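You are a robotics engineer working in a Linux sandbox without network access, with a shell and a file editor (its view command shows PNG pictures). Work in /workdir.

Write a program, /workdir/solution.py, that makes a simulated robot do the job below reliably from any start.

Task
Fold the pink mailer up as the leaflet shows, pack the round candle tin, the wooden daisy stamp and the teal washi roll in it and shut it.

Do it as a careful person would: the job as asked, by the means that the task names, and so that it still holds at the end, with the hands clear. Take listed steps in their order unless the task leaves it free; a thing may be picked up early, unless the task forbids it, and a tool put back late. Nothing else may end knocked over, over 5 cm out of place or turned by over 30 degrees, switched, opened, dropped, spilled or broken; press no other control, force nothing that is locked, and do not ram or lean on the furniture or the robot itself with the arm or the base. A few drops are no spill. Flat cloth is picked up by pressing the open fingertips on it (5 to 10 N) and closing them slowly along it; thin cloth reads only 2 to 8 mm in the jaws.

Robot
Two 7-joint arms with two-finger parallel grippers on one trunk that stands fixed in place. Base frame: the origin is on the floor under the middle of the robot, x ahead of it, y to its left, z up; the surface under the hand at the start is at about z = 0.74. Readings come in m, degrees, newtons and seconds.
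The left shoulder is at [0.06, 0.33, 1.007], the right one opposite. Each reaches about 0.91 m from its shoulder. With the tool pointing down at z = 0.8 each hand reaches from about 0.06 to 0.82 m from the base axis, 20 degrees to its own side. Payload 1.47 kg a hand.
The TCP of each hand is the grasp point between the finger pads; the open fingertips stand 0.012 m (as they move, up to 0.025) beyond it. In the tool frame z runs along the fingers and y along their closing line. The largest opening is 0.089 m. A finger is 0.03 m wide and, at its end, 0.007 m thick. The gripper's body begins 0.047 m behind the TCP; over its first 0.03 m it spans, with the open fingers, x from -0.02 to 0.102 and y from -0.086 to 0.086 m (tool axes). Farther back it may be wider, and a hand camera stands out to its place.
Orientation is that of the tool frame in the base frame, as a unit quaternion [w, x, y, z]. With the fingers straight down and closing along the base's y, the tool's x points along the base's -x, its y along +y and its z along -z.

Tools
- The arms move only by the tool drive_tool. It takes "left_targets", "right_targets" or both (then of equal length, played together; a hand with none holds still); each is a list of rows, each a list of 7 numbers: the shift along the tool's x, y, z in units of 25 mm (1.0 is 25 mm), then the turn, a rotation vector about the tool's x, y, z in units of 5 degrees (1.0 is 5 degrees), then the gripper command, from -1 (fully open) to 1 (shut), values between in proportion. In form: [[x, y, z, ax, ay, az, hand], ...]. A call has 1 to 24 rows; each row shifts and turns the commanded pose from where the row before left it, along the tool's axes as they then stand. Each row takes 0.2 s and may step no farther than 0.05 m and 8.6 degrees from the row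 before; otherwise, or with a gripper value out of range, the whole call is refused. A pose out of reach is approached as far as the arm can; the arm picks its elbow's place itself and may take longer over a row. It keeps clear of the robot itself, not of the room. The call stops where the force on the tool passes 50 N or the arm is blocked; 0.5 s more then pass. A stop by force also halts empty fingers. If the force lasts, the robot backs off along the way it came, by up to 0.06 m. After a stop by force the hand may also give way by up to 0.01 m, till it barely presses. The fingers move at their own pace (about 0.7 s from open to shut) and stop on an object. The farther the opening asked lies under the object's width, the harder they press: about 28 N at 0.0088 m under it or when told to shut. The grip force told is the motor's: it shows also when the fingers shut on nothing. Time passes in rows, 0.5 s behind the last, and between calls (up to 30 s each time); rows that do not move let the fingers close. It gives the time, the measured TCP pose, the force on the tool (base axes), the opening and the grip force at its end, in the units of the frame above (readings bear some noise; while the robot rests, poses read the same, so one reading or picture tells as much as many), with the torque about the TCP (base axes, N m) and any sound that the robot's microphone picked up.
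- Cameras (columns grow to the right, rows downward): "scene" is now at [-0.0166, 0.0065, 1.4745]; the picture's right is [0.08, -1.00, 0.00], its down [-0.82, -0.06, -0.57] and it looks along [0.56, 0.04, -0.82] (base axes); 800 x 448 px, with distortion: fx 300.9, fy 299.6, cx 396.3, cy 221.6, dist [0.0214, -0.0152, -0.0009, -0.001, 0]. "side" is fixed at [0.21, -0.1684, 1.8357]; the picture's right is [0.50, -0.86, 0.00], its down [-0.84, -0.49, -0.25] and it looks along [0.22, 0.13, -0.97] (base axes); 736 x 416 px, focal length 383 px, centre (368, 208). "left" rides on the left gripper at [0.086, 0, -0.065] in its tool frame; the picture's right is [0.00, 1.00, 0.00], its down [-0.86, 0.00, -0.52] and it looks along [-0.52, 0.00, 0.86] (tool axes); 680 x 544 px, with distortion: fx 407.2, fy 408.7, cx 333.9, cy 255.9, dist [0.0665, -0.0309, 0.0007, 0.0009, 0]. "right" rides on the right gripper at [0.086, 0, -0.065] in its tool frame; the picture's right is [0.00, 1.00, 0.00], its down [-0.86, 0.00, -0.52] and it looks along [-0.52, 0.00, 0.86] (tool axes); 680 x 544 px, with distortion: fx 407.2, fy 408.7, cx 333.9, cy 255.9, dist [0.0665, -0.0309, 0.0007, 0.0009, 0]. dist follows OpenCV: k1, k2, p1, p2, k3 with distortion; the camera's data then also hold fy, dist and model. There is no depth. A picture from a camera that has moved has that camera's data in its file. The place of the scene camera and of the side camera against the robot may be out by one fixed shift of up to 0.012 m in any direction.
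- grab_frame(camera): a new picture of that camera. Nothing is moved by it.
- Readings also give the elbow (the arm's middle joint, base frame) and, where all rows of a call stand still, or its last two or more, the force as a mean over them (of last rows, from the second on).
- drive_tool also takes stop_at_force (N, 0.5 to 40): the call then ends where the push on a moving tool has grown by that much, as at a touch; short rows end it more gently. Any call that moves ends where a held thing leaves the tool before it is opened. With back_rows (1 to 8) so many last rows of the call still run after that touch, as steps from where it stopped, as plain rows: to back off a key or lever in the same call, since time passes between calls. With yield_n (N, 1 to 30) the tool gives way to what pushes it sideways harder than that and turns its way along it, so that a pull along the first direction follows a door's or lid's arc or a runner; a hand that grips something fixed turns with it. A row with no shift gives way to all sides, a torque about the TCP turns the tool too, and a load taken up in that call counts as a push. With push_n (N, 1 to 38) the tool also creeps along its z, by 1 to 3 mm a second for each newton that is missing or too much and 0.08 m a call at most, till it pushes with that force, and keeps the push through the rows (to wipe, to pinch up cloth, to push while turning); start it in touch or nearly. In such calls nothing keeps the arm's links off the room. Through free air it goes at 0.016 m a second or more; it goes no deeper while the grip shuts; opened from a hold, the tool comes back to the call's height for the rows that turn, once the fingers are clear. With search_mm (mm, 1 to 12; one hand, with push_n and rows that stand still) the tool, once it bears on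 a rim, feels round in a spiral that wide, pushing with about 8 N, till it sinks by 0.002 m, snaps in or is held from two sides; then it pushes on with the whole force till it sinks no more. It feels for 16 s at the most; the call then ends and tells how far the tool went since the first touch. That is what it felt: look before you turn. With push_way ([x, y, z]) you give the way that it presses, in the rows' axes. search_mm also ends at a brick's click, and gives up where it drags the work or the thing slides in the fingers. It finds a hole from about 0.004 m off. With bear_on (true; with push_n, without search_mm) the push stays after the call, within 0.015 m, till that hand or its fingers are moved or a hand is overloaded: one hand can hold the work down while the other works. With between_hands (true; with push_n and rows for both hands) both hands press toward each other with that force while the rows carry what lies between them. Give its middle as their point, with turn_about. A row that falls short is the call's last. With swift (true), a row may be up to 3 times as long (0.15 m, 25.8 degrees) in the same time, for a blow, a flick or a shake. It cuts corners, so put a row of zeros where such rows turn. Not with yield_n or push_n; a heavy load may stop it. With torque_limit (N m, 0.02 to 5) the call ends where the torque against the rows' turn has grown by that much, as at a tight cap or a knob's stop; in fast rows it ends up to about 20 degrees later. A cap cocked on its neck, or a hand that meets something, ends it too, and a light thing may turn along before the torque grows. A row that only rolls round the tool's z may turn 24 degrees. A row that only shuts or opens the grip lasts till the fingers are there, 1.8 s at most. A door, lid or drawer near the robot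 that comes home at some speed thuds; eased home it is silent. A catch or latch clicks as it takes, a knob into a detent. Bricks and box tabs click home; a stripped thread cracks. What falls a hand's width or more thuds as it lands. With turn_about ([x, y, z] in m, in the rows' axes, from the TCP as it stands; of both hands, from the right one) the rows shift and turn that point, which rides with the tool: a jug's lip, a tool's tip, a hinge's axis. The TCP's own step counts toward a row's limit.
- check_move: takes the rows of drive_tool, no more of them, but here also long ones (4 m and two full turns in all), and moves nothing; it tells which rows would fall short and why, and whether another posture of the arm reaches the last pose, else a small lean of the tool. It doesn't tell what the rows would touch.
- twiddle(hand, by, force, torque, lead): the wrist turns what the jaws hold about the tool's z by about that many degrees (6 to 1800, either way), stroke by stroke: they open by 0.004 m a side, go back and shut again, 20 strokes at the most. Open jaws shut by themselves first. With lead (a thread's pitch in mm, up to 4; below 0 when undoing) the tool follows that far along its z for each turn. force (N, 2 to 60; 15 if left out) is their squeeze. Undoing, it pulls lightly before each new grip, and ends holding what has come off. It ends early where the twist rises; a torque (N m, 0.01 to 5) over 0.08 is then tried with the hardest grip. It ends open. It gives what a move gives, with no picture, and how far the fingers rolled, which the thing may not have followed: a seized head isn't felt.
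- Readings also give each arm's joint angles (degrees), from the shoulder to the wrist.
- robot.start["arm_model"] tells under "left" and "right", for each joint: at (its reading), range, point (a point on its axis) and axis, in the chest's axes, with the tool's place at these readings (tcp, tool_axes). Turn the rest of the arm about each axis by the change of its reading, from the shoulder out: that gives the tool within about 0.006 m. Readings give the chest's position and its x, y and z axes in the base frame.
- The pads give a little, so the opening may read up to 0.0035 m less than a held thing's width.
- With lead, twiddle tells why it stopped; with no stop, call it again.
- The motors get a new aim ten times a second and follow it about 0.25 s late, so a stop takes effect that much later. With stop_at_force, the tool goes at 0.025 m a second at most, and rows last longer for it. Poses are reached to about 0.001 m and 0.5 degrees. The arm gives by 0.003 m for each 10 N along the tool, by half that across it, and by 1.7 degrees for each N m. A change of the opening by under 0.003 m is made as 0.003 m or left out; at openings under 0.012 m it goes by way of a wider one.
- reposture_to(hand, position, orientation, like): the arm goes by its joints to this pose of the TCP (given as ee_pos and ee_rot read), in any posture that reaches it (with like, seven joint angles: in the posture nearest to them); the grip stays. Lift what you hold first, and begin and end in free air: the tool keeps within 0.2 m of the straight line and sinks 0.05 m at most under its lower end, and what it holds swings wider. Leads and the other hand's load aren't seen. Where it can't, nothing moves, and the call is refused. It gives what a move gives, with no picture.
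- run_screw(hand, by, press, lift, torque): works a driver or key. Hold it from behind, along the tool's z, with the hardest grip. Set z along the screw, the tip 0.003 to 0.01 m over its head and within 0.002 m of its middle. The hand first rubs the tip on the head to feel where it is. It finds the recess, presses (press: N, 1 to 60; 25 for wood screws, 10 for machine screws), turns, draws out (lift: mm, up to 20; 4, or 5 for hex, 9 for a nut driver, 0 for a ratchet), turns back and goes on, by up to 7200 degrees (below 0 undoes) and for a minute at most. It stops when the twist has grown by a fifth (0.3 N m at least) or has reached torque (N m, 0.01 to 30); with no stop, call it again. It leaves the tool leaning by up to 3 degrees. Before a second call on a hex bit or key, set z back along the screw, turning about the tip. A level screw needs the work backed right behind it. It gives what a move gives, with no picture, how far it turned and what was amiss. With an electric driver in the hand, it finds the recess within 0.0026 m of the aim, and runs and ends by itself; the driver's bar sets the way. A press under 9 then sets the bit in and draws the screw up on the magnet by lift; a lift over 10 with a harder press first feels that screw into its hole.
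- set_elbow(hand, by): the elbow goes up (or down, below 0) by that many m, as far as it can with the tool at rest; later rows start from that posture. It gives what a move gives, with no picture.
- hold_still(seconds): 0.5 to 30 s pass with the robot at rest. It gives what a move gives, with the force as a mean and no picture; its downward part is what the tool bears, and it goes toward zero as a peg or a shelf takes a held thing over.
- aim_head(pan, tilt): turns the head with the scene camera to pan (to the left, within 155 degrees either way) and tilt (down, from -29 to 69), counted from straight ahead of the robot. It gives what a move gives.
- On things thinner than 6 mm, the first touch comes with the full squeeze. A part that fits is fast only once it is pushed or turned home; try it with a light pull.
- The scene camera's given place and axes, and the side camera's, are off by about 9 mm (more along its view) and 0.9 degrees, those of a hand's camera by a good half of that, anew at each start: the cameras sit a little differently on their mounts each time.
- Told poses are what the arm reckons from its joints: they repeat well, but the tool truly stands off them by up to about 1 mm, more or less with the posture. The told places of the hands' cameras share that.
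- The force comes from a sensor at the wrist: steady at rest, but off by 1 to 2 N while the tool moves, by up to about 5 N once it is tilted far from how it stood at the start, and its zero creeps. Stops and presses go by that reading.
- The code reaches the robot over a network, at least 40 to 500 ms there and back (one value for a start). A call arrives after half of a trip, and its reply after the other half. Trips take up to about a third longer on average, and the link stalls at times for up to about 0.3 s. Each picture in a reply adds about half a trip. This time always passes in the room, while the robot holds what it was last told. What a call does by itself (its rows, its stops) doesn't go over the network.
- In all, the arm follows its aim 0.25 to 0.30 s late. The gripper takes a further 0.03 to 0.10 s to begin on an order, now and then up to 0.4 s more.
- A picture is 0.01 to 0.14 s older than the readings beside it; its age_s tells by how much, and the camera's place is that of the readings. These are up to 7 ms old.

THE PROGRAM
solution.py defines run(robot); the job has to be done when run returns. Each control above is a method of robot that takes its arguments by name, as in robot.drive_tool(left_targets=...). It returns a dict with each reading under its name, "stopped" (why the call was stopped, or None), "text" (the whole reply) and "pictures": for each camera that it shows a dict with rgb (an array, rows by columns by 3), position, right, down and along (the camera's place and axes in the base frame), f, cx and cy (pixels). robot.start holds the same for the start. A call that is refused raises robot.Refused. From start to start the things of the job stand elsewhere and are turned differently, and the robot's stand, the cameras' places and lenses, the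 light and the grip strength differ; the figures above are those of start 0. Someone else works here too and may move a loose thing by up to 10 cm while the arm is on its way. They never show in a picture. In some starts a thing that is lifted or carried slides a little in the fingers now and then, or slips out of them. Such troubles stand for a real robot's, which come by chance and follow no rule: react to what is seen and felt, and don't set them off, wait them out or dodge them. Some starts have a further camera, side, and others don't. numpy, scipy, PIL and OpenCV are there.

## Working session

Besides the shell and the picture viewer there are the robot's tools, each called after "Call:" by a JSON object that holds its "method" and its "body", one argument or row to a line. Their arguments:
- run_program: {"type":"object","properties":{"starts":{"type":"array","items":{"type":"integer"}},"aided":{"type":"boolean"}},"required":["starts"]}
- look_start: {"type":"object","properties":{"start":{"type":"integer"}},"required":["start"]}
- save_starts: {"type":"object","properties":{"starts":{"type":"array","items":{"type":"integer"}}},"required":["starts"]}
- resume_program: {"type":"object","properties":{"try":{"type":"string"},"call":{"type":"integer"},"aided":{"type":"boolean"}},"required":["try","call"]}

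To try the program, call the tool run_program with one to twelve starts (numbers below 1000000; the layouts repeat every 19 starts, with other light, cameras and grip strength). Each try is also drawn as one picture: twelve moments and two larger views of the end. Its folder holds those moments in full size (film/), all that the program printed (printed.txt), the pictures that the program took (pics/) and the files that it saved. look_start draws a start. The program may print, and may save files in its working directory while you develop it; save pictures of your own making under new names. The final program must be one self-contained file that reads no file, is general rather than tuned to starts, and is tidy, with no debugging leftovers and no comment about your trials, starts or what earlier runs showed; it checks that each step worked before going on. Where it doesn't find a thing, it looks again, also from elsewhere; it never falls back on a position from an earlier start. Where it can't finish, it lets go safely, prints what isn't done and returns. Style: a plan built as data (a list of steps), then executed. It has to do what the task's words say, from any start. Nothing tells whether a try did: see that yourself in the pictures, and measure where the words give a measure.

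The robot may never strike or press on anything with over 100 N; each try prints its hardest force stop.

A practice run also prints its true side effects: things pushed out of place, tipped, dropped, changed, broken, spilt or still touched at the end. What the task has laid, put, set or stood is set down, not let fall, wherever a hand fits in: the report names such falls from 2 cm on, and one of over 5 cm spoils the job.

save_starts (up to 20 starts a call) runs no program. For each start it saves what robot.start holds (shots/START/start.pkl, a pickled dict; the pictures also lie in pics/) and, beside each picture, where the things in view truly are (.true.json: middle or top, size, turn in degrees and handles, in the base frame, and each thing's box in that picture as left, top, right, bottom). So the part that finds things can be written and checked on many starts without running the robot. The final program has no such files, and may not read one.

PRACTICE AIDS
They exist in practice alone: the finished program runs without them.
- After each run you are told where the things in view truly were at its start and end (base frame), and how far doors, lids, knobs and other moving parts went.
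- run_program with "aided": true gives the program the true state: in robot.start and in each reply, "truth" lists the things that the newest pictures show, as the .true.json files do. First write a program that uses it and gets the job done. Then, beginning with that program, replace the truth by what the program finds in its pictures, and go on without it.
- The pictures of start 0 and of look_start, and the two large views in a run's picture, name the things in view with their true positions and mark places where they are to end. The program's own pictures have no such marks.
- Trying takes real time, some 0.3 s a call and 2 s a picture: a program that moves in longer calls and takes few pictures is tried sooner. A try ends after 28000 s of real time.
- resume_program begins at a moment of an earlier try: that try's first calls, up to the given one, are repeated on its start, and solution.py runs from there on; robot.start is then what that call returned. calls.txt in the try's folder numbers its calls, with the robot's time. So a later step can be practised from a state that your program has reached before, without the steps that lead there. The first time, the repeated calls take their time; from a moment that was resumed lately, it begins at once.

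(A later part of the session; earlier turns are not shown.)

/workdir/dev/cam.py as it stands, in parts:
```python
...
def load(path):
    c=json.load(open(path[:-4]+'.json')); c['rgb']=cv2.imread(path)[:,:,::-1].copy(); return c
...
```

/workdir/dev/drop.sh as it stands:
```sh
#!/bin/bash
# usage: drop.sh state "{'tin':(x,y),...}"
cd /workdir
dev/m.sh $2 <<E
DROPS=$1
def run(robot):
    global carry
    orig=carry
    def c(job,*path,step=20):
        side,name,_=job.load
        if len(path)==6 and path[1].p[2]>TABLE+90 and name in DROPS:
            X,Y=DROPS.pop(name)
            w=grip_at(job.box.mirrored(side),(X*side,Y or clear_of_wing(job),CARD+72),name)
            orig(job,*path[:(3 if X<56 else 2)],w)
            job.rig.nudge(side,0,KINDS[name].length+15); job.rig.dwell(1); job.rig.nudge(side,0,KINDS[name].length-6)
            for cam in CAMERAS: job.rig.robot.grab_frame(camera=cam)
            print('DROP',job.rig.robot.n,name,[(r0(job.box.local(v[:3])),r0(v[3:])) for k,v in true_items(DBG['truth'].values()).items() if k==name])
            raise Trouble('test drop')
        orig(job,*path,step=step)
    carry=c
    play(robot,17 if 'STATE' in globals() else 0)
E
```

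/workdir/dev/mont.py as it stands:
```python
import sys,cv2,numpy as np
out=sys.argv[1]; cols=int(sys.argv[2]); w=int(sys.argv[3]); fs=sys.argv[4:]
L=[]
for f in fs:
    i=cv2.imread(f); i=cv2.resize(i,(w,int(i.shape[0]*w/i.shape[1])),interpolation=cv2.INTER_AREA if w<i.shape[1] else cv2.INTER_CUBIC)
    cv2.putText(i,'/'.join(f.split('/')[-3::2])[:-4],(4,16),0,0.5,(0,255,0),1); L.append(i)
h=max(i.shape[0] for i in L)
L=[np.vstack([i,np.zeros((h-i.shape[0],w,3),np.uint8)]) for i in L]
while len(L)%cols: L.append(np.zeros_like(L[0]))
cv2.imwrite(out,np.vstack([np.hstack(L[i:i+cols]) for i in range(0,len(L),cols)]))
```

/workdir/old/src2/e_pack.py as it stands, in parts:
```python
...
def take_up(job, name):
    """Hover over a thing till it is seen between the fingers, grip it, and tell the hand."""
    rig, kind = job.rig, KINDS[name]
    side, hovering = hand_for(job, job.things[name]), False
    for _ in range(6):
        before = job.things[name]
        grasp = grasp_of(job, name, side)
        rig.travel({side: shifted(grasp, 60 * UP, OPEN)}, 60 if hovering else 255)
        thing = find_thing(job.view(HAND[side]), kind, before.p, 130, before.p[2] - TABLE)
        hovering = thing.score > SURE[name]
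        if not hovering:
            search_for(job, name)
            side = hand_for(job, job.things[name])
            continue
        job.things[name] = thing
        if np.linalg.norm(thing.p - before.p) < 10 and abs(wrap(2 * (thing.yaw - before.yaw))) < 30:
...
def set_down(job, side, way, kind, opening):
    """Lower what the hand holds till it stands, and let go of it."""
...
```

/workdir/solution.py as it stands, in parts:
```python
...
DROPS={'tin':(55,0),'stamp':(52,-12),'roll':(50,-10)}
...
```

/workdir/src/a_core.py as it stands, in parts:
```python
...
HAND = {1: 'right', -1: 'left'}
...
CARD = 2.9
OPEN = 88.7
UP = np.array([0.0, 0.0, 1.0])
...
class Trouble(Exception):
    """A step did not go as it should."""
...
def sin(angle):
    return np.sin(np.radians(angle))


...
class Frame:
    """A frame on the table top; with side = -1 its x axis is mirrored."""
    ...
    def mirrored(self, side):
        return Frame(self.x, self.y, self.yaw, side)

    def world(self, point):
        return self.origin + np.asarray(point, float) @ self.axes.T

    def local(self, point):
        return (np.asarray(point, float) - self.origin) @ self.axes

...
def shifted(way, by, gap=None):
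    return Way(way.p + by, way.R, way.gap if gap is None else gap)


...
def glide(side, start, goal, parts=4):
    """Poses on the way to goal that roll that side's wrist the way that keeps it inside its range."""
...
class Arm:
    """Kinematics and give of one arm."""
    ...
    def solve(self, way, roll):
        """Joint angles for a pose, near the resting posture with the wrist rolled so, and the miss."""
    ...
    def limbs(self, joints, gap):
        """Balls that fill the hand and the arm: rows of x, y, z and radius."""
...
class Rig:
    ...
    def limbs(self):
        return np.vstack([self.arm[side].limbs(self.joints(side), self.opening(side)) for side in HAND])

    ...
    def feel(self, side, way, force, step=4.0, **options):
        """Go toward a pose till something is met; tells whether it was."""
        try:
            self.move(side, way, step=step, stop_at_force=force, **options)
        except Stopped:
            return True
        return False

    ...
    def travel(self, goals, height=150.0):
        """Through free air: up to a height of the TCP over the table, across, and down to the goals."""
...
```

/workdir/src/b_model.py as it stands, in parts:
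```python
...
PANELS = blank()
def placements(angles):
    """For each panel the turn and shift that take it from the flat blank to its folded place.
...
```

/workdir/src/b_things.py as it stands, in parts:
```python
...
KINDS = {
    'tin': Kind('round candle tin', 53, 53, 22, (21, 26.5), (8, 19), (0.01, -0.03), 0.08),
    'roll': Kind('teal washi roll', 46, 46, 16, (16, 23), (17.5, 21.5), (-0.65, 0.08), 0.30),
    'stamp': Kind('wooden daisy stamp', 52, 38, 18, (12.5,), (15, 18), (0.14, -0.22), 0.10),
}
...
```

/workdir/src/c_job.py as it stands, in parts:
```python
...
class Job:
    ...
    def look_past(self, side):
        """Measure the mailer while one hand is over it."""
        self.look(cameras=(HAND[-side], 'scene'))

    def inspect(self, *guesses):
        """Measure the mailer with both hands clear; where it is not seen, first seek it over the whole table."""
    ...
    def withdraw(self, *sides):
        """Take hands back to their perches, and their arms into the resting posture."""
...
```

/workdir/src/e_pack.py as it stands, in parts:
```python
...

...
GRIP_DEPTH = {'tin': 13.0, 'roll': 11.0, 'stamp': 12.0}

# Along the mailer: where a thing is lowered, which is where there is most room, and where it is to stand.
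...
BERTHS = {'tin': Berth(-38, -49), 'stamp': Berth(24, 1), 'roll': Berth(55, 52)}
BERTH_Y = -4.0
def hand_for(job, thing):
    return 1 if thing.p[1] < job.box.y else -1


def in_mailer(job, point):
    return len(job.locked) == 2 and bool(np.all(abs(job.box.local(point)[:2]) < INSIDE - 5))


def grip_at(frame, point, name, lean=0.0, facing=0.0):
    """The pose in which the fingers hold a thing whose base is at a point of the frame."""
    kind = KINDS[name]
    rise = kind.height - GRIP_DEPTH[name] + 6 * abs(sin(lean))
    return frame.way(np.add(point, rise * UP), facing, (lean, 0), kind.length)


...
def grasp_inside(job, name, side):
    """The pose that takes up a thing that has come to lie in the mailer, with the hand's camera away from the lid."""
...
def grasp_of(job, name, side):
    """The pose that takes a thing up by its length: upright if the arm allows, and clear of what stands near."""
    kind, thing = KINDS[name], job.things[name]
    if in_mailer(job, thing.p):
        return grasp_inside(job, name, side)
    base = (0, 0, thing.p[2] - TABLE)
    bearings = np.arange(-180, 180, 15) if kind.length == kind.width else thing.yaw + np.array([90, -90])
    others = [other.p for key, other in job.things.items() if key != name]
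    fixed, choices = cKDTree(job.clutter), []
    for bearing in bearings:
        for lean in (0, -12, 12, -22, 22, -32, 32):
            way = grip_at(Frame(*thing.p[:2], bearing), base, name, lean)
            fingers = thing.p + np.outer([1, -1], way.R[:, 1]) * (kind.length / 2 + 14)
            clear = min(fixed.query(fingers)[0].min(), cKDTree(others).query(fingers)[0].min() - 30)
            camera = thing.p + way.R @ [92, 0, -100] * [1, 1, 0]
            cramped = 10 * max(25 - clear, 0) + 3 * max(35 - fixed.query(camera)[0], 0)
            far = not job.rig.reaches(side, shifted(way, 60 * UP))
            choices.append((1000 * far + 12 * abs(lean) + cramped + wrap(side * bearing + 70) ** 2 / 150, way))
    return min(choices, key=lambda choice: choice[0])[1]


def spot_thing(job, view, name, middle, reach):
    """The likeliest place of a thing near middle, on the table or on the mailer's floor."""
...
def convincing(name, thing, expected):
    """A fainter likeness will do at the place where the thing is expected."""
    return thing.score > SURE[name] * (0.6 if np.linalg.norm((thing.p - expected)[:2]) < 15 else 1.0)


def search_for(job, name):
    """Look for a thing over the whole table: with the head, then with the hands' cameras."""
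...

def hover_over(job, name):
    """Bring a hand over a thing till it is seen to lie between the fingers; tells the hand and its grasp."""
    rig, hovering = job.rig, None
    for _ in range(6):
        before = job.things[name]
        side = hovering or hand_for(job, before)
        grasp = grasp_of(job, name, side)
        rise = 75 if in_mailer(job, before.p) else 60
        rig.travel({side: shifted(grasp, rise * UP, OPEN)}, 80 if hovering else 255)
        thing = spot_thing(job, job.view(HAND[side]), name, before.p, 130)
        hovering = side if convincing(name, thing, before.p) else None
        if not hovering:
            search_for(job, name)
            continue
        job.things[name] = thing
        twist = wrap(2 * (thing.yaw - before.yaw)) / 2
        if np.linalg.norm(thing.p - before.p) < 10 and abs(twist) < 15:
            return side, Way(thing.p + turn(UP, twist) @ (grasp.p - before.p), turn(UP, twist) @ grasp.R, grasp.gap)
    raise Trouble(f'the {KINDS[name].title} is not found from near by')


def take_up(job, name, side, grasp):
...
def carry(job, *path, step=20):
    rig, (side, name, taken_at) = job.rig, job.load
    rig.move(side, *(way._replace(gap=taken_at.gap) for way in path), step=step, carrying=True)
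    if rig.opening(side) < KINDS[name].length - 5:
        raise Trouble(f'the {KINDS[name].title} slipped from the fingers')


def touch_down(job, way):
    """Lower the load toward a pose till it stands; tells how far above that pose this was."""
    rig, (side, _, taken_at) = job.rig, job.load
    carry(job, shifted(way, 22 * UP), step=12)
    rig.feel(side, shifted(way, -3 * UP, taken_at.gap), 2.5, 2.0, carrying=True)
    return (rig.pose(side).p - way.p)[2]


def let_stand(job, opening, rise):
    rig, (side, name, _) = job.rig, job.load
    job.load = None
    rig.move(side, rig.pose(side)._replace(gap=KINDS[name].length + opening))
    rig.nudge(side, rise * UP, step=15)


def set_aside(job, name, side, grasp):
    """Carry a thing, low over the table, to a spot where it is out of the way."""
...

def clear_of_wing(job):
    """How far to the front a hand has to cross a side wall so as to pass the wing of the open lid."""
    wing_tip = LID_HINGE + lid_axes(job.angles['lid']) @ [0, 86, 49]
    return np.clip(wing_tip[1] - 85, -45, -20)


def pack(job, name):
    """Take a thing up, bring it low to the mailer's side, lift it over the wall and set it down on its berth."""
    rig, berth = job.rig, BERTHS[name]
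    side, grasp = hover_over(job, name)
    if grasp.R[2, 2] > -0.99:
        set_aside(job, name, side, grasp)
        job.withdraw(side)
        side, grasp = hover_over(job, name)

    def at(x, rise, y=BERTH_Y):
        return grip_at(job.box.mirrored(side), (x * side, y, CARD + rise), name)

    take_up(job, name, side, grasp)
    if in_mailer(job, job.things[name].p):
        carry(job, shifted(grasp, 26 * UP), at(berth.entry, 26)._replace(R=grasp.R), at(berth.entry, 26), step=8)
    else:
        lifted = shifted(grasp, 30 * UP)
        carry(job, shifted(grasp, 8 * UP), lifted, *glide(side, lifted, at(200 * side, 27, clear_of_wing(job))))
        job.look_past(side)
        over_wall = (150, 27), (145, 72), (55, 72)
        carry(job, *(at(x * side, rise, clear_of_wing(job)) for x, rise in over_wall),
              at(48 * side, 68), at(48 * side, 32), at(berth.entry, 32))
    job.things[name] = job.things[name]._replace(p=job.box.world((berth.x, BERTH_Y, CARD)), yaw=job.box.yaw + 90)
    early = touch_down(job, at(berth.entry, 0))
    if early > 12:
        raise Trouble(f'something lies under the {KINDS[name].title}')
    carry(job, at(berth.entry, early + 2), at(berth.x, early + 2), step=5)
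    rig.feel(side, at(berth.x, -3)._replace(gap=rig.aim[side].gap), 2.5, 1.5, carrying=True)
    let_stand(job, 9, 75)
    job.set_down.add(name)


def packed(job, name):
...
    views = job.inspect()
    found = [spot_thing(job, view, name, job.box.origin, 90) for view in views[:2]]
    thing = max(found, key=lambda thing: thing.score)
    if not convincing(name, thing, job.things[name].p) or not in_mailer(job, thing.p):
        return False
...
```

Call:
{"method": "run_program", "body": {
  "starts": [17,18],
  "aided": true
}}

```text
start 17: the program ran to its end; ended at 987 s after 496 calls; force stops 0; side effects: wj tin was dropped, not set down; round candle tin was let fall 7 cm into its place; wooden daisy stamp was let fall 5 cm into its place; washi roll was let fall 3 cm into its place; picture: runs/095_start17/film.png
truly, at the start (base frame, m): pink mailer middle [0.531, 0.037, 0.741], turned -119.0 degrees; round candle tin middle [0.56, -0.204, 0.751], turned -55.0 degrees; pink mailer inside top [0.534, 0.035, 0.743], turned -119.0 degrees; wooden daisy stamp middle [0.602, 0.332, 0.749], turned -109.0 degrees; washi roll middle [0.527, -0.382, 0.748], turned -171.0 degrees; pink mailer right inner wall middle [0.437, -0.13, 0.741], turned to 0.0 degrees (shut 90.0, open 0.0); pink mailer right wall top middle [0.453, -0.103, 0.741], turned to 0.0 degrees (shut 90.0, open 0.0); pink mailer right outer wall middle [0.468, -0.074, 0.741], turned to -0.0 degrees (shut 90.0, open 0.0); pink mailer front wall middle [0.456, 0.078, 0.741], turned to 0.0 degrees (shut 90.0, open 0.0); pink mailer right back ear middle [0.546, -0.109, 0.741], turned to 0.0 degrees (shut 90.0, open 0.0); pink mailer left front ear middle [0.515, 0.183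, 0.741], turned to -0.0 degrees (shut 90.0, open 0.0); pink mailer right front ear middle [0.399, -0.027, 0.741], turned to -0.0 degrees (shut 90.0, open 0.0); pink mailer left outer wall middle [0.593, 0.148, 0.741], turned to -0.0 degrees (shut 90.0, open 0.0); pink mailer left wall top middle [0.608, 0.176, 0.741], turned to 0.0 degrees (shut 90.0, open 0.0); pink mailer right lid wing middle [0.627, -0.141, 0.741], turned to 0.0 degrees (shut 90.0, open 0.0); washi roll middle [0.52, 0.31, 0.748], turned 0.0 degrees
truly, at the end (base frame, m): pink mailer middle [0.486, -0.045, 0.741], turned -89.0 degrees; round candle tin middle [0.465, -0.1, 0.754], turned -103.0 degrees; pink mailer inside top [0.49, -0.045, 0.743], turned -89.0 degrees; wooden daisy stamp middle [0.476, -0.095, 0.774], turned 1.0 degrees; washi roll middle [0.475, -0.094, 0.791], turned 149.0 degrees; pink mailer left wall top middle [0.485, 0.05, 0.799], turned to 92.7 degrees (shut 90.0, open 0.0); pink mailer right wall top middle [0.487, -0.14, 0.799], turned to 93.5 degrees (shut 90.0, open 0.0); pink mailer left lid wing middle [0.484, 0.042, 0.779], turned to 90.5 degrees (shut 90.0, open 0.0); pink mailer right lid wing middle [0.486, -0.132, 0.779], turned to 90.1 degrees (shut 90.0, open 0.0); pink mailer left outer wall middle [0.485, 0.054, 0.771], turned to 89.5 degrees (shut 90.0, open 0.0); pink mailer right outer wall middle [0.487, -0.143, 0.771], turned to 89.5 degrees (shut 90.0, open 0.0); pink mailer left back ear middle [0.516, 0.05, 0.769], turned to 89.5 degrees (shut 90.0, open 0.0); pink mailer left inner wall middle [0.485, 0.046, 0.771], turned to 86.6 degrees (shut 90.0, open 0.0); pink mailer right back ear middle [0.518, -0.14, 0.769], turned to 89.5 degrees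 (shut 90.0, open 0.0); pink mailer right inner wall middle [0.487, -0.136, 0.771], turned to 85.8 degrees (shut 90.0, open 0.0); pink mailer left front ear middle [0.453, 0.05, 0.77], turned to 89.5 degrees (shut 90.0, open 0.0)
truly, parts that move: pink mailer right inner wall turns from 90 (shut) to 0 (open) degrees: 0 at the start, 0 to 109.9 on the way, 85.8 at the end; pink mailer right wall top turns from 90 (shut) to 0 (open) degrees: 0 at the start, 0 to 96.8 on the way, 93.5 at the end; pink mailer right outer wall turns from 90 (shut) to 0 (open) degrees: -0 at the start, -0 to 90.4 on the way, 89.5 at the end; pink mailer front wall turns from 90 (shut) to 0 (open) degrees: 0 at the start, 0 to 159.4 on the way, 89.2 at the end; pink mailer right back ear turns from 90 (shut) to 0 (open) degrees: 0 at the start, -68.2 to 157.5 on the way, 89.5 at the end; pink mailer left front ear turns from 90 (shut) to 0 (open) degrees: -0 at the start, -72.2 to 160.5 on the way, 89.5 at the end; pink mailer right front ear turns from 90 (shut) to 0 (open) degrees: -0 at the start, -72.2 to 158.3 on the way, 89.5 at the end; pink mailer left outer wall turns from 90 (shut) to 0 (open) degrees: -0 at the start, -0 to 90.4 on the way, 89.5 at the end
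DROP 403 tin [([54, -22, 14], [-103, 0])]
pack the round candle tin: test drop
   (call 403 )
pack the round candle tin: not so yet
pack the round candle tin: there is no room for the fingers about the round candle tin
   (call 409 )
pack the round candle tin: not so yet
pack the round candle tin: there is no room for the fingers about the round candle tin
   (call 412 )
DROP 430 stamp [([50, -9, 34], [1, 0])]
pack the wooden daisy stamp: test drop
   (call 430 )
pack the wooden daisy stamp: not so yet
pack the wooden daisy stamp: there is no room for the fingers about the wooden daisy stamp
   (call 436 )
pack the wooden daisy stamp: not so yet
pack the wooden daisy stamp: there is no room for the fingers about the wooden daisy stamp
   (call 439 )
DROP 457 roll [([49, -11, 51], [149, 0])]
pack the teal washi roll: test drop
   (call 457 )
pack the teal washi roll: not so yet
pack the teal washi roll: there is no room for the fingers about the teal washi roll
   (call 463 )
pack the teal washi roll: not so yet
pack the teal washi roll: there is no room for the fingers about the teal washi roll
   (call 466 )
ALL DONE

start 18: the program ran to its end; ended at 971 s after 530 calls; force stops 0; side effects: wj tin was dropped, not set down; wj stamp was dropped, not set down; round candle tin was let fall 7 cm into its place; wooden daisy stamp was let fall 7 cm into its place; picture: runs/095_start18/film.png
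truly, at the start (base frame, m): pink mailer middle [0.597, -0.046, 0.741], turned -116.0 degrees; round candle tin middle [0.756, -0.336, 0.751], turned -131.0 degrees; pink mailer inside top [0.601, -0.048, 0.743], turned -116.0 degrees; wooden daisy stamp middle [0.677, 0.263, 0.749], turned 68.0 degrees; washi roll middle [0.611, -0.254, 0.748], turned 4.0 degrees; pink mailer left front ear middle [0.575, 0.098, 0.741], turned to -0.0 degrees (shut 90.0, open 0.0); washi roll middle [0.57, 0.26, 0.748], turned 0.0 degrees; pink mailer front wall middle [0.521, -0.009, 0.741], turned to 0.0 degrees (shut 90.0, open 0.0); pink mailer right inner wall middle [0.512, -0.218, 0.741], turned to 0.0 degrees (shut 90.0, open 0.0); pink mailer right wall top middle [0.526, -0.19, 0.741], turned to 0.0 degrees (shut 90.0, open 0.0); pink mailer right front ear middle [0.469, -0.116, 0.741], turned to -0.0 degrees (shut 90.0, open 0.0); pink mailer right outer wall middle [0.541, -0.161, 0.741], turned to -0.0 degrees (shut 90.0, open 0.0); pink mailer left outer wall middle [0.654, 0.068, 0.741], turned to -0.0 degrees (shut 90.0, open 0.0); pink mailer left wall top middle [0.668, 0.097, 0.741], turned to 0.0 degrees (shut 90.0, open 0.0); pink mailer left inner wall middle [0.682, 0.126, 0.741], turned to 0.0 degrees (shut 90.0, open 0.0); pink mailer right back ear middle [0.619, -0.191, 0.741], turned to 0.0 degrees (shut 90.0, open 0.0)
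truly, at the end (base frame, m): pink mailer middle [0.526, -0.071, 0.741], turned -90.0 degrees; round candle tin middle [0.504, -0.125, 0.754], turned -146.0 degrees; pink mailer inside top [0.53, -0.071, 0.743], turned -90.0 degrees; wooden daisy stamp middle [0.507, -0.051, 0.752], turned -173.0 degrees; washi roll middle [0.613, -0.378, 0.748], turned 4.0 degrees; pink mailer left lid wing middle [0.596, 0.016, 0.858], turned to 89.8 degrees (shut 90.0, open 0.0); pink mailer right lid wing middle [0.595, -0.158, 0.858], turned to 89.2 degrees (shut 90.0, open 0.0); pink mailer left wall top middle [0.527, 0.025, 0.799], turned to 92.8 degrees (shut 90.0, open 0.0); pink mailer right wall top middle [0.525, -0.166, 0.799], turned to 93.6 degrees (shut 90.0, open 0.0); pink mailer tuck flap middle [0.635, -0.071, 0.916], turned to 51.2 degrees (shut 90.0, open 0.0); pink mailer left outer wall middle [0.527, 0.028, 0.771], turned to 89.5 degrees (shut 90.0, open 0.0); pink mailer right outer wall middle [0.525, -0.169, 0.771], turned to 89.5 degrees (shut 90.0, open 0.0); pink mailer left back ear middle [0.558, 0.024, 0.769], turned to 89.5 degrees (shut 90.0, open 0.0); pink mailer left inner wall middle [0.527, 0.021, 0.771], turned to 86.5 degrees (shut 90.0, open 0.0); pink mailer right back ear middle [0.557, -0.166, 0.769], turned to 89.5 degrees (shut 90.0, open 0.0); pink mailer right inner wall middle [0.525, -0.162, 0.771], turned to 85.7 degrees (shut 90.0, open 0.0)
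truly, parts that move: pink mailer left front ear turns from 90 (shut) to 0 (open) degrees: -0 at the start, -75.5 to 160.1 on the way, 89.5 at the end; pink mailer front wall turns from 90 (shut) to 0 (open) degrees: 0 at the start, 0 to 160.5 on the way, 90.2 at the end; pink mailer right inner wall turns from 90 (shut) to 0 (open) degrees: 0 at the start, 0 to 109.6 on the way, 85.7 at the end; pink mailer right wall top turns from 90 (shut) to 0 (open) degrees: 0 at the start, 0 to 94.8 on the way, 93.6 at the end; pink mailer right front ear turns from 90 (shut) to 0 (open) degrees: -0 at the start, -75.5 to 157.4 on the way, 89.5 at the end; pink mailer right outer wall turns from 90 (shut) to 0 (open) degrees: -0 at the start, -0 to 90.4 on the way, 89.5 at the end; pink mailer left outer wall turns from 90 (shut) to 0 (open) degrees: -0 at the start, -0 to 90.4 on the way, 89.5 at the end; pink mailer left wall top turns from 90 (shut) to 0 (open) degrees: 0 at the start, 0 to 99.4 on the way, 92.8 at the end
DROP 431 tin [([53, -22, 14], [-146, 0])]
pack the round candle tin: test drop
   (call 431 )
pack the round candle tin: not so yet
pack the round candle tin: there is no room for the fingers about the round candle tin
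   (call 443 )
pack the round candle tin: not so yet
pack the round candle tin: there is no room for the fingers about the round candle tin
   (call 446 )
DROP 464 stamp [([-20, -20, 12], [-173, 180])]
pack the wooden daisy stamp: test drop
   (call 464 )
pack the wooden daisy stamp: not so yet
pack the wooden daisy stamp: the wooden daisy stamp is not to be seen
   (call 488 )
pack the wooden daisy stamp: not so yet
pack the wooden daisy stamp: the wooden daisy stamp is not to be seen
   (call 509 )
pack the wooden daisy stamp: not so yet
pack the wooden daisy stamp: the wooden daisy stamp is not to be seen
   (call 527 )
pack the wooden daisy stamp: not so yet
FAILED at pack the wooden daisy stamp call 530
```

```bash
cd /workdir; sed -n '/DROP\|#4[6-9][0-9]/p' runs/095_start18/log.txt | cut -c1-150 | head -30; ls runs/095_start18/pics | grep png | tail -42 | tr '\n' ' '; rm -f v/a.png; python3 dev/mont.py v/a.png 3 600 runs/095_start18/pics/46[2-9]*.png runs/095_start18/pics/47[0-2]*.png
```

```text
 #473 [526, -71, -90] err [1.0, 0.7, -0.8]  
   #473 stamp left [448, -50, 740] s=0.12 ('err', [-59, 1, -3], 17)
   #473 stamp right [518, -56, 740] s=0.10 ('err', [11, -5, -3], -88)
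   #473 stamp right [519, -59, 743] s=0.10 ('err', [12, -8, 0], 89)
#473 18 pack the wooden daisy stamp
   #475 stamp left [570, 257, 740] s=0.15 ('err', [63, 308, -3], 50)
   #477 stamp scene [1302, 18, 740] s=0.39 ('err', [795, 69, -3], 56)
   #479 stamp right [450, -310, 740] s=0.24 ('err', [-57, -259, -3], 64)
   #480 stamp left [388, 124, 740] s=0.25 ('err', [-119, 175, -3], -24)
   #482 stamp right [430, -236, 740] s=0.25 ('err', [-77, -185, -3], -86)
   #483 stamp left [448, 80, 740] s=0.22 ('err', [-59, 131, -3], 80)
   #485 stamp right [218, -266, 740] s=0.24 ('err', [-289, -215, -3], -35)
   #486 stamp left [566, 254, 740] s=0.21 ('err', [59, 305, -3], 27)
 #491 [526, -71, -90] err [1.1, 0.6, -0.8]  
   #491 stamp left [448, -48, 740] s=0.14 ('err', [-59, 3, -3], 16)
   #491 stamp right [498, -111, 740] s=0.10 ('err', [-9, -60, -3], -11)
   #491 stamp right [498, -113, 743] s=0.10 ('err', [-9, -62, 0], -4)
#491 18 pack the wooden daisy stamp
   #493 stamp left [570, 257, 740] s=0.16 ('err', [63, 308, -3], 54)
   #495 stamp scene [574, 258, 740] s=0.37 ('err', [67, 309, -3], -85)
   #497 stamp right [350, -378, 740] s=0.26 ('err', [-157, -327, -3], -11)
   #498 stamp left [390, 122, 740] s=0.26 ('err', [-117, 173, -3], -16)
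484_left.png 489_right.png 490_scene.png 495_left.png 496_right.png 497_scene.png 504_left.png 505_right.png 506_scene.png 508_left.png 510_scene.png 512_right.png 513_left.png 515_right.png 516_left.png 518_right.png 519_left.png 522_left.png 523_right.png 524_scene.png 526_left.png 528_scene.png 530_right.png 531_left.png 533_right.png 534_left.png 536_right.png 537_left.png 543_left.png 544_right.png 545_scene.png 547_left.png 549_scene.png 551_right.png 552_left.png 554_right.png 555_left.png 557_right.png 558_left.png 561_left.png 562_right.png 563_scene.png 
```

View /workdir/v/a.png

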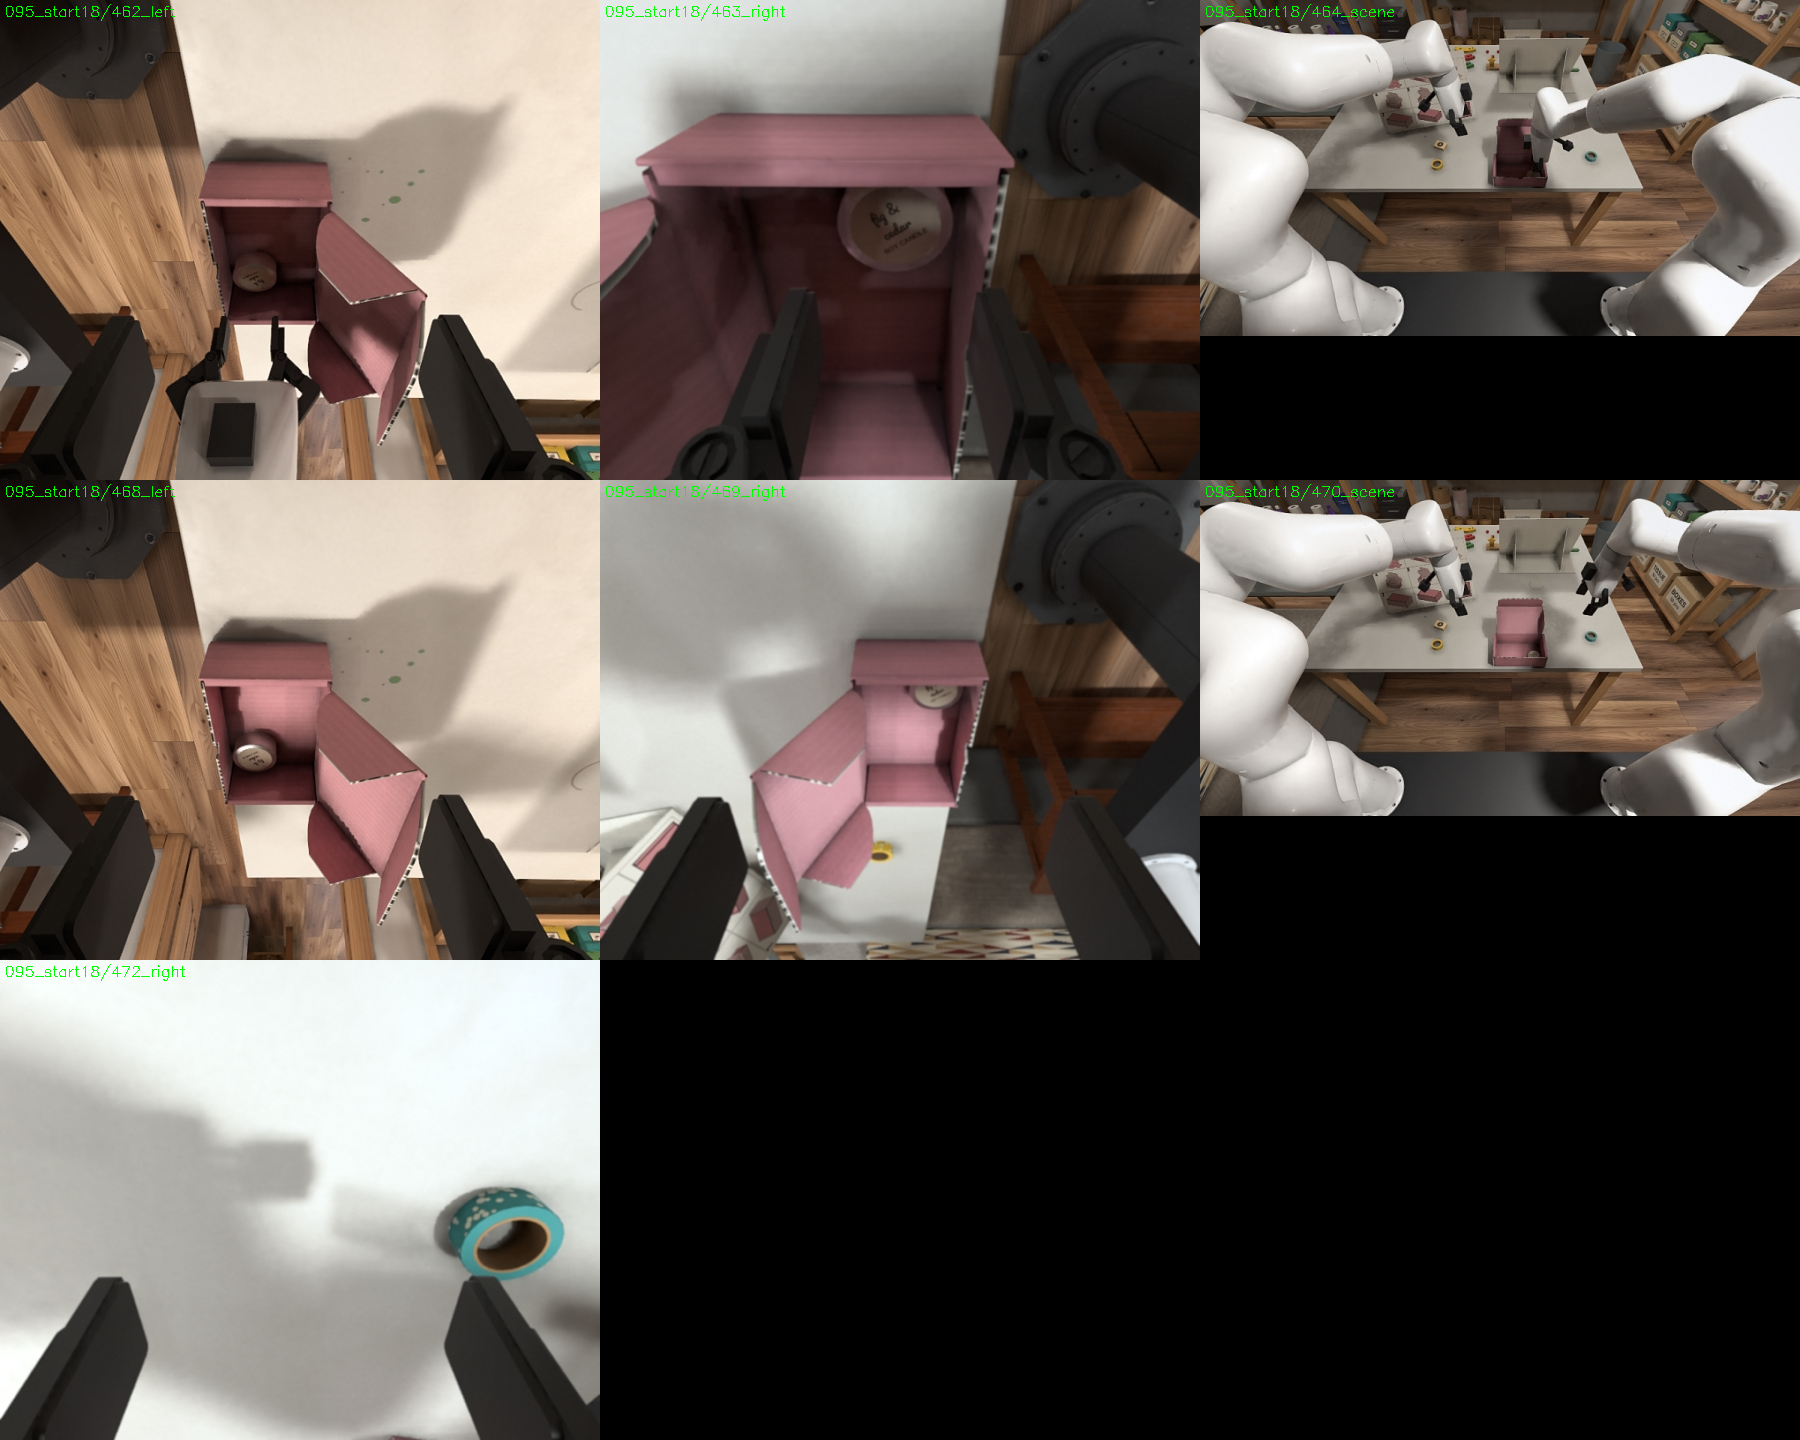

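```bash
cd /workdir; rm -f v/a.png; python3 dev/mont.py v/a.png 3 600 runs/095_start18/pics/496_right.png runs/095_start18/pics/504_left.png runs/095_start18/pics/505_right.png; sed -n '/17 pack/,/#473 18/p' runs/095_start18/log.txt | cut -c1-130 | head -50
```

```text
#416 17 pack the round candle tin
   #418 tin right [721, -382, 740] s=0.55 ('err', [0, -2, 0], '')
 #424 [526, -71, -90] err [1.4, 0.8, -0.6]  
   TROUBLE at 431
 #437 [526, -71, -90] err [1.3, 0.6, -0.8]  
   #437 tin left [505, -127, 740] s=0.37 ('err', [1, -2, -3], '')
   #437 tin left [505, -122, 743] s=0.38 ('err', [1, 3, 0], '')
   #437 tin right [504, -122, 740] s=0.19 ('err', [0, 3, -3], '')
   #437 tin right [505, -125, 743] s=0.18 ('err', [1, 0, 0], '')
#437 17 pack the round candle tin
   #439 tin right [734, -385, 740] s=0.12 ('err', [230, -260, -3], '')
   #441 tin scene [510, -128, 740] s=0.53 ('err', [6, -3, -3], '')
   #441 tin scene [508, -128, 743] s=0.52 ('err', [4, -3, 0], '')
   TROUBLE at 443
 #446 [526, -71, -90] err [1.2, 0.6, -0.8]  
   #446 tin left [506, -128, 740] s=0.46 ('err', [2, -3, -3], '')
   #446 tin left [506, -124, 743] s=0.47 ('err', [2, 1, 0], '')
   #446 tin right [504, -123, 740] s=0.24 ('err', [0, 2, -3], '')
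   #446 tin right [505, -126, 743] s=0.23 ('err', [1, -1, 0], '')
#446 17 pack the round candle tin
   TROUBLE at 446
 #449 [526, -71, -90] err [1.1, 0.7, -0.8]  
   #449 tin left [506, -128, 740] s=0.45 ('err', [2, -3, -3], '')
   #449 tin left [506, -124, 743] s=0.46 ('err', [2, 1, 0], '')
   #449 tin right [504, -123, 740] s=0.24 ('err', [0, 2, -3], '')
   #449 tin right [505, -126, 743] s=0.23 ('err', [1, -1, 0], '')
#449 18 pack the wooden daisy stamp
   #451 stamp left [678, 262, 740] s=0.65 ('err', [1, -1, 0], 0)
 #457 [526, -71, -90] err [0.8, 0.7, -1.0]  
   TROUBLE at 464
 #473 [526, -71, -90] err [1.0, 0.7, -0.8]  
   #473 stamp left [448, -50, 740] s=0.12 ('err', [-59, 1, -3], 17)
   #473 stamp right [518, -56, 740] s=0.10 ('err', [11, -5, -3], -88)
   #473 stamp right [519, -59, 743] s=0.10 ('err', [12, -8, 0], 89)
#473 18 pack the wooden daisy stamp
```

View /workdir/v/a.png

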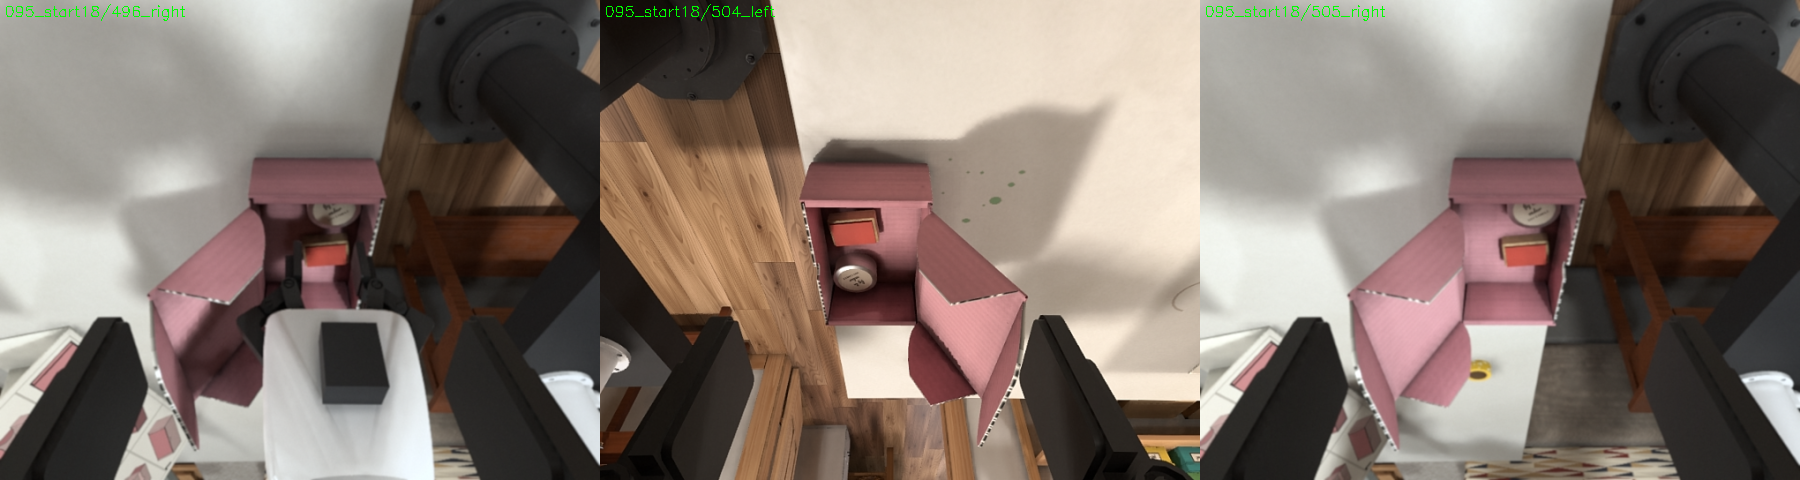

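```bash
cd /workdir; python3 - <<'E'
def sub(f, a, b):
    s=open('src/'+f).read()
    assert s.count(a)==1, (f, a, s.count(a))
    open('src/'+f,'w').write(s.replace(a,b))
s=open('src/e_pack.py').read()
i=s.index('def clear_of_wing'); 
s=s[:i]+'''def pack(job, name):
    """Take a thing up, bring it low to the mailer's side, lift it over the wall with the hand leaning clear
    of the wing, and set it down on its berth."""
    rig, berth = job.rig, BERTHS[name]
    side, grasp = hover_over(job, name)
    if grasp.R[2, 2] > -0.99:
        set_aside(job, name, side, grasp)
        job.withdraw(side)
        side, grasp = hover_over(job, name)

    def at(x, rise, lean=0):
        return grip_at(job.box.mirrored(side), (x * side, BERTH_Y, CARD + rise), name, (0, -lean))

    take_up(job, name, side, grasp)
    if in_mailer(job, job.things[name].p):
        carry(job, shifted(grasp, 30 * UP), at(berth.entry, 30)._replace(R=grasp.R), at(berth.entry, 30), step=8)
    else:
        lifted = shifted(grasp, 30 * UP)
        carry(job, shifted(grasp, 8 * UP), lifted, *glide(side, lifted, at(200 * side, 27)))
        job.look_past(side)
        carry(job, at(165 * side, 27), at(150 * side, 75, 16), at(50 * side, 75, 16), at(50 * side, 32),
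              at(berth.entry, 32))
    early = touch_down(job, at(berth.entry, 0))
    if early > 12:
        raise Trouble(f'something lies under the {KINDS[name].title}')
    carry(job, at(berth.entry, early + 2), at(berth.x, early + 2), step=5)
    rig.feel(side, at(berth.x, -3)._replace(gap=rig.aim[side].gap), 2.5, 1.5, carrying=True)
    let_stand(job, 9, 75)
    job.set_down.add(name)


def packed(job, name):
    """Whether the thing was set down and is seen on its berth; after two failed tries anywhere inside will do."""
    if not seen_inside(job, name):
        return False
    x, y, _ = job.box.local(job.things[name].p)
    return job.failed >= 2 or (name in job.set_down and abs(x - BERTHS[name].x) < 6 and -12 < y < 20)
'''
open('src/e_pack.py','w').write(s)
sub('e_pack.py','name, lean=0.0, facing=0.0):','name, lean=(0, 0), facing=0.0):')
sub('e_pack.py','6 * abs(sin(lean))','6 * abs(sin(lean[0]))')
sub('e_pack.py','facing, (lean, 0), kind.length)','facing, lean, kind.length)')
sub('e_pack.py','base, name, lean)\n','base, name, (lean, 0))\n')
sub('e_pack.py','''    if in_mailer(job, thing.p):
        return grasp_inside(job, name, side)
''','')
sub('e_pack.py',"SURE = {'tin': 0.45, 'roll': 0.3, 'stamp': 0.45}\n","SURE = {'tin': 0.45, 'roll': 0.3, 'stamp': 0.45}\nFAINT = {name: 0.6 * score for name, score in SURE.items()}\n")
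sub('e_pack.py',"thing.score > SURE[name] * (0.6 if np.linalg.norm((thing.p - expected)[:2]) < 15 else 1.0)","thing.score > (FAINT if np.linalg.norm((thing.p - expected)[:2]) < 15 else SURE)[name]")
sub('e_pack.py','''def hover_over(job, name):''','''def seen_inside(job, name):
    """Whether the hands' cameras, from their perches, find the thing in the mailer."""
    views = job.inspect()[:2]
    thing = max((spot_thing(job, view, name, job.box.origin, 90) for view in views), key=lambda thing: thing.score)
    if thing.score < FAINT[name] or not in_mailer(job, thing.p):
        return False
    job.things[name] = thing
    return True


def hover_inside(job, name):
    """Bring a hand over a thing in the mailer; as the hand will shade it, it is measured beforehand."""
    if not seen_inside(job, name):
        search_for(job, name)
        raise Trouble(f'the {KINDS[name].title} is not seen in the mailer')
    side = hand_for(job, job.things[name])
    grasp = grasp_inside(job, name, side)
    job.rig.travel({side: shifted(grasp, 75 * UP, OPEN)}, 255)
    return side, grasp


def hover_over(job, name):''')
sub('e_pack.py','''        before = job.things[name]
        side = hovering''','''        before = job.things[name]
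        if in_mailer(job, before.p):
            return hover_inside(job, name)
        side = hovering''')
sub('e_pack.py','''        rise = 75 if in_mailer(job, before.p) else 60
        rig.travel({side: shifted(grasp, rise * UP, OPEN)}''','''        rig.travel({side: shifted(grasp, 60 * UP, OPEN)}''')
s=open('dev/drop.sh').read()
s=s.replace("len(path)==6","len(path)==5").replace("X*side,Y or clear_of_wing(job),CARD+72),name)","X*side,BERTH_Y,CARD+75),name,(0,-16))").replace("path[:(3 if X<56 else 2)]","path[:2]").replace("X,Y=DROPS","X=DROPS")
open('dev/drop.sh','w').write(s)
E
cat > /tmp/clr.py <<'E'
import sys,pickle; sys.path.insert(0,'/workdir')
src=''.join(open('/workdir/src/'+f).read() for f in 'a_core.py b_model.py b_sight.py b_things.py c_job.py d_table.py e_pack.py f_fold.py g_lid.py h_plan.py'.split())
exec(src)
st=pickle.load(open('/workdir/shots/0/start.pkl','rb'))
box=Frame(495,0,-90)
for side in (1,-1):
  A=Arm(st,HAND[side])
  for lid in (-26,-31,-37):
    ang={'back':90,'front':90,'lid':lid,'tuck':53,('wing',1):89,('wing',-1):89}
    P=placements(ang); pts=[]
    for n in ('lid','tuck',('wing',1),('wing',-1)):
        o=np.array(PANELS[n].outline); g=np.stack(np.meshgrid(np.arange(o[:,0].min(),o[:,0].max(),2),np.arange(o[:,1].min(),o[:,1].max(),2)),-1).reshape(-1,2)
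        g=g[[cv2.pointPolygonTest(o.astype(np.float32),tuple(map(float,p)),False)>=0 for p in g]]
        pts.append(box.world(np.c_[g,np.full(len(g),1.5)]@P[n][0].T+P[n][1]))
    T=cKDTree(np.vstack(pts)); out=[]
    path=np.array([(200,27,0),(165,27,0),(150,75,16),(50,75,16),(50,32,0),(-38,32,0)],float)
    for a,b in zip(path,path[1:]):
        m=99
        for x,r,l in np.linspace(a,b,9):
            w=grip_at(box.mirrored(side),(x,BERTH_Y,CARD+r),'tin',(0,-l)); q,_=A.solve(w,20); L=A.limbs(q,52)
            m=min(m,(T.query(L[:,:3])[0]-L[:,3]).min())
        out.append(round(m))
    print(side,lid,out)
E
python3 /tmp/clr.py; dev/drop.sh "{'tin':55,'stamp':58,'roll':52}"
```

```text
1 -26 [43, 43, 8, 11, 11]
1 -31 [47, 47, 12, 14, 14]
1 -37 [51, 50, 17, 17, 17]
-1 -26 [42, 42, 8, 11, 11]
-1 -31 [47, 47, 12, 13, 13]
-1 -37 [51, 50, 17, 17, 17]
```

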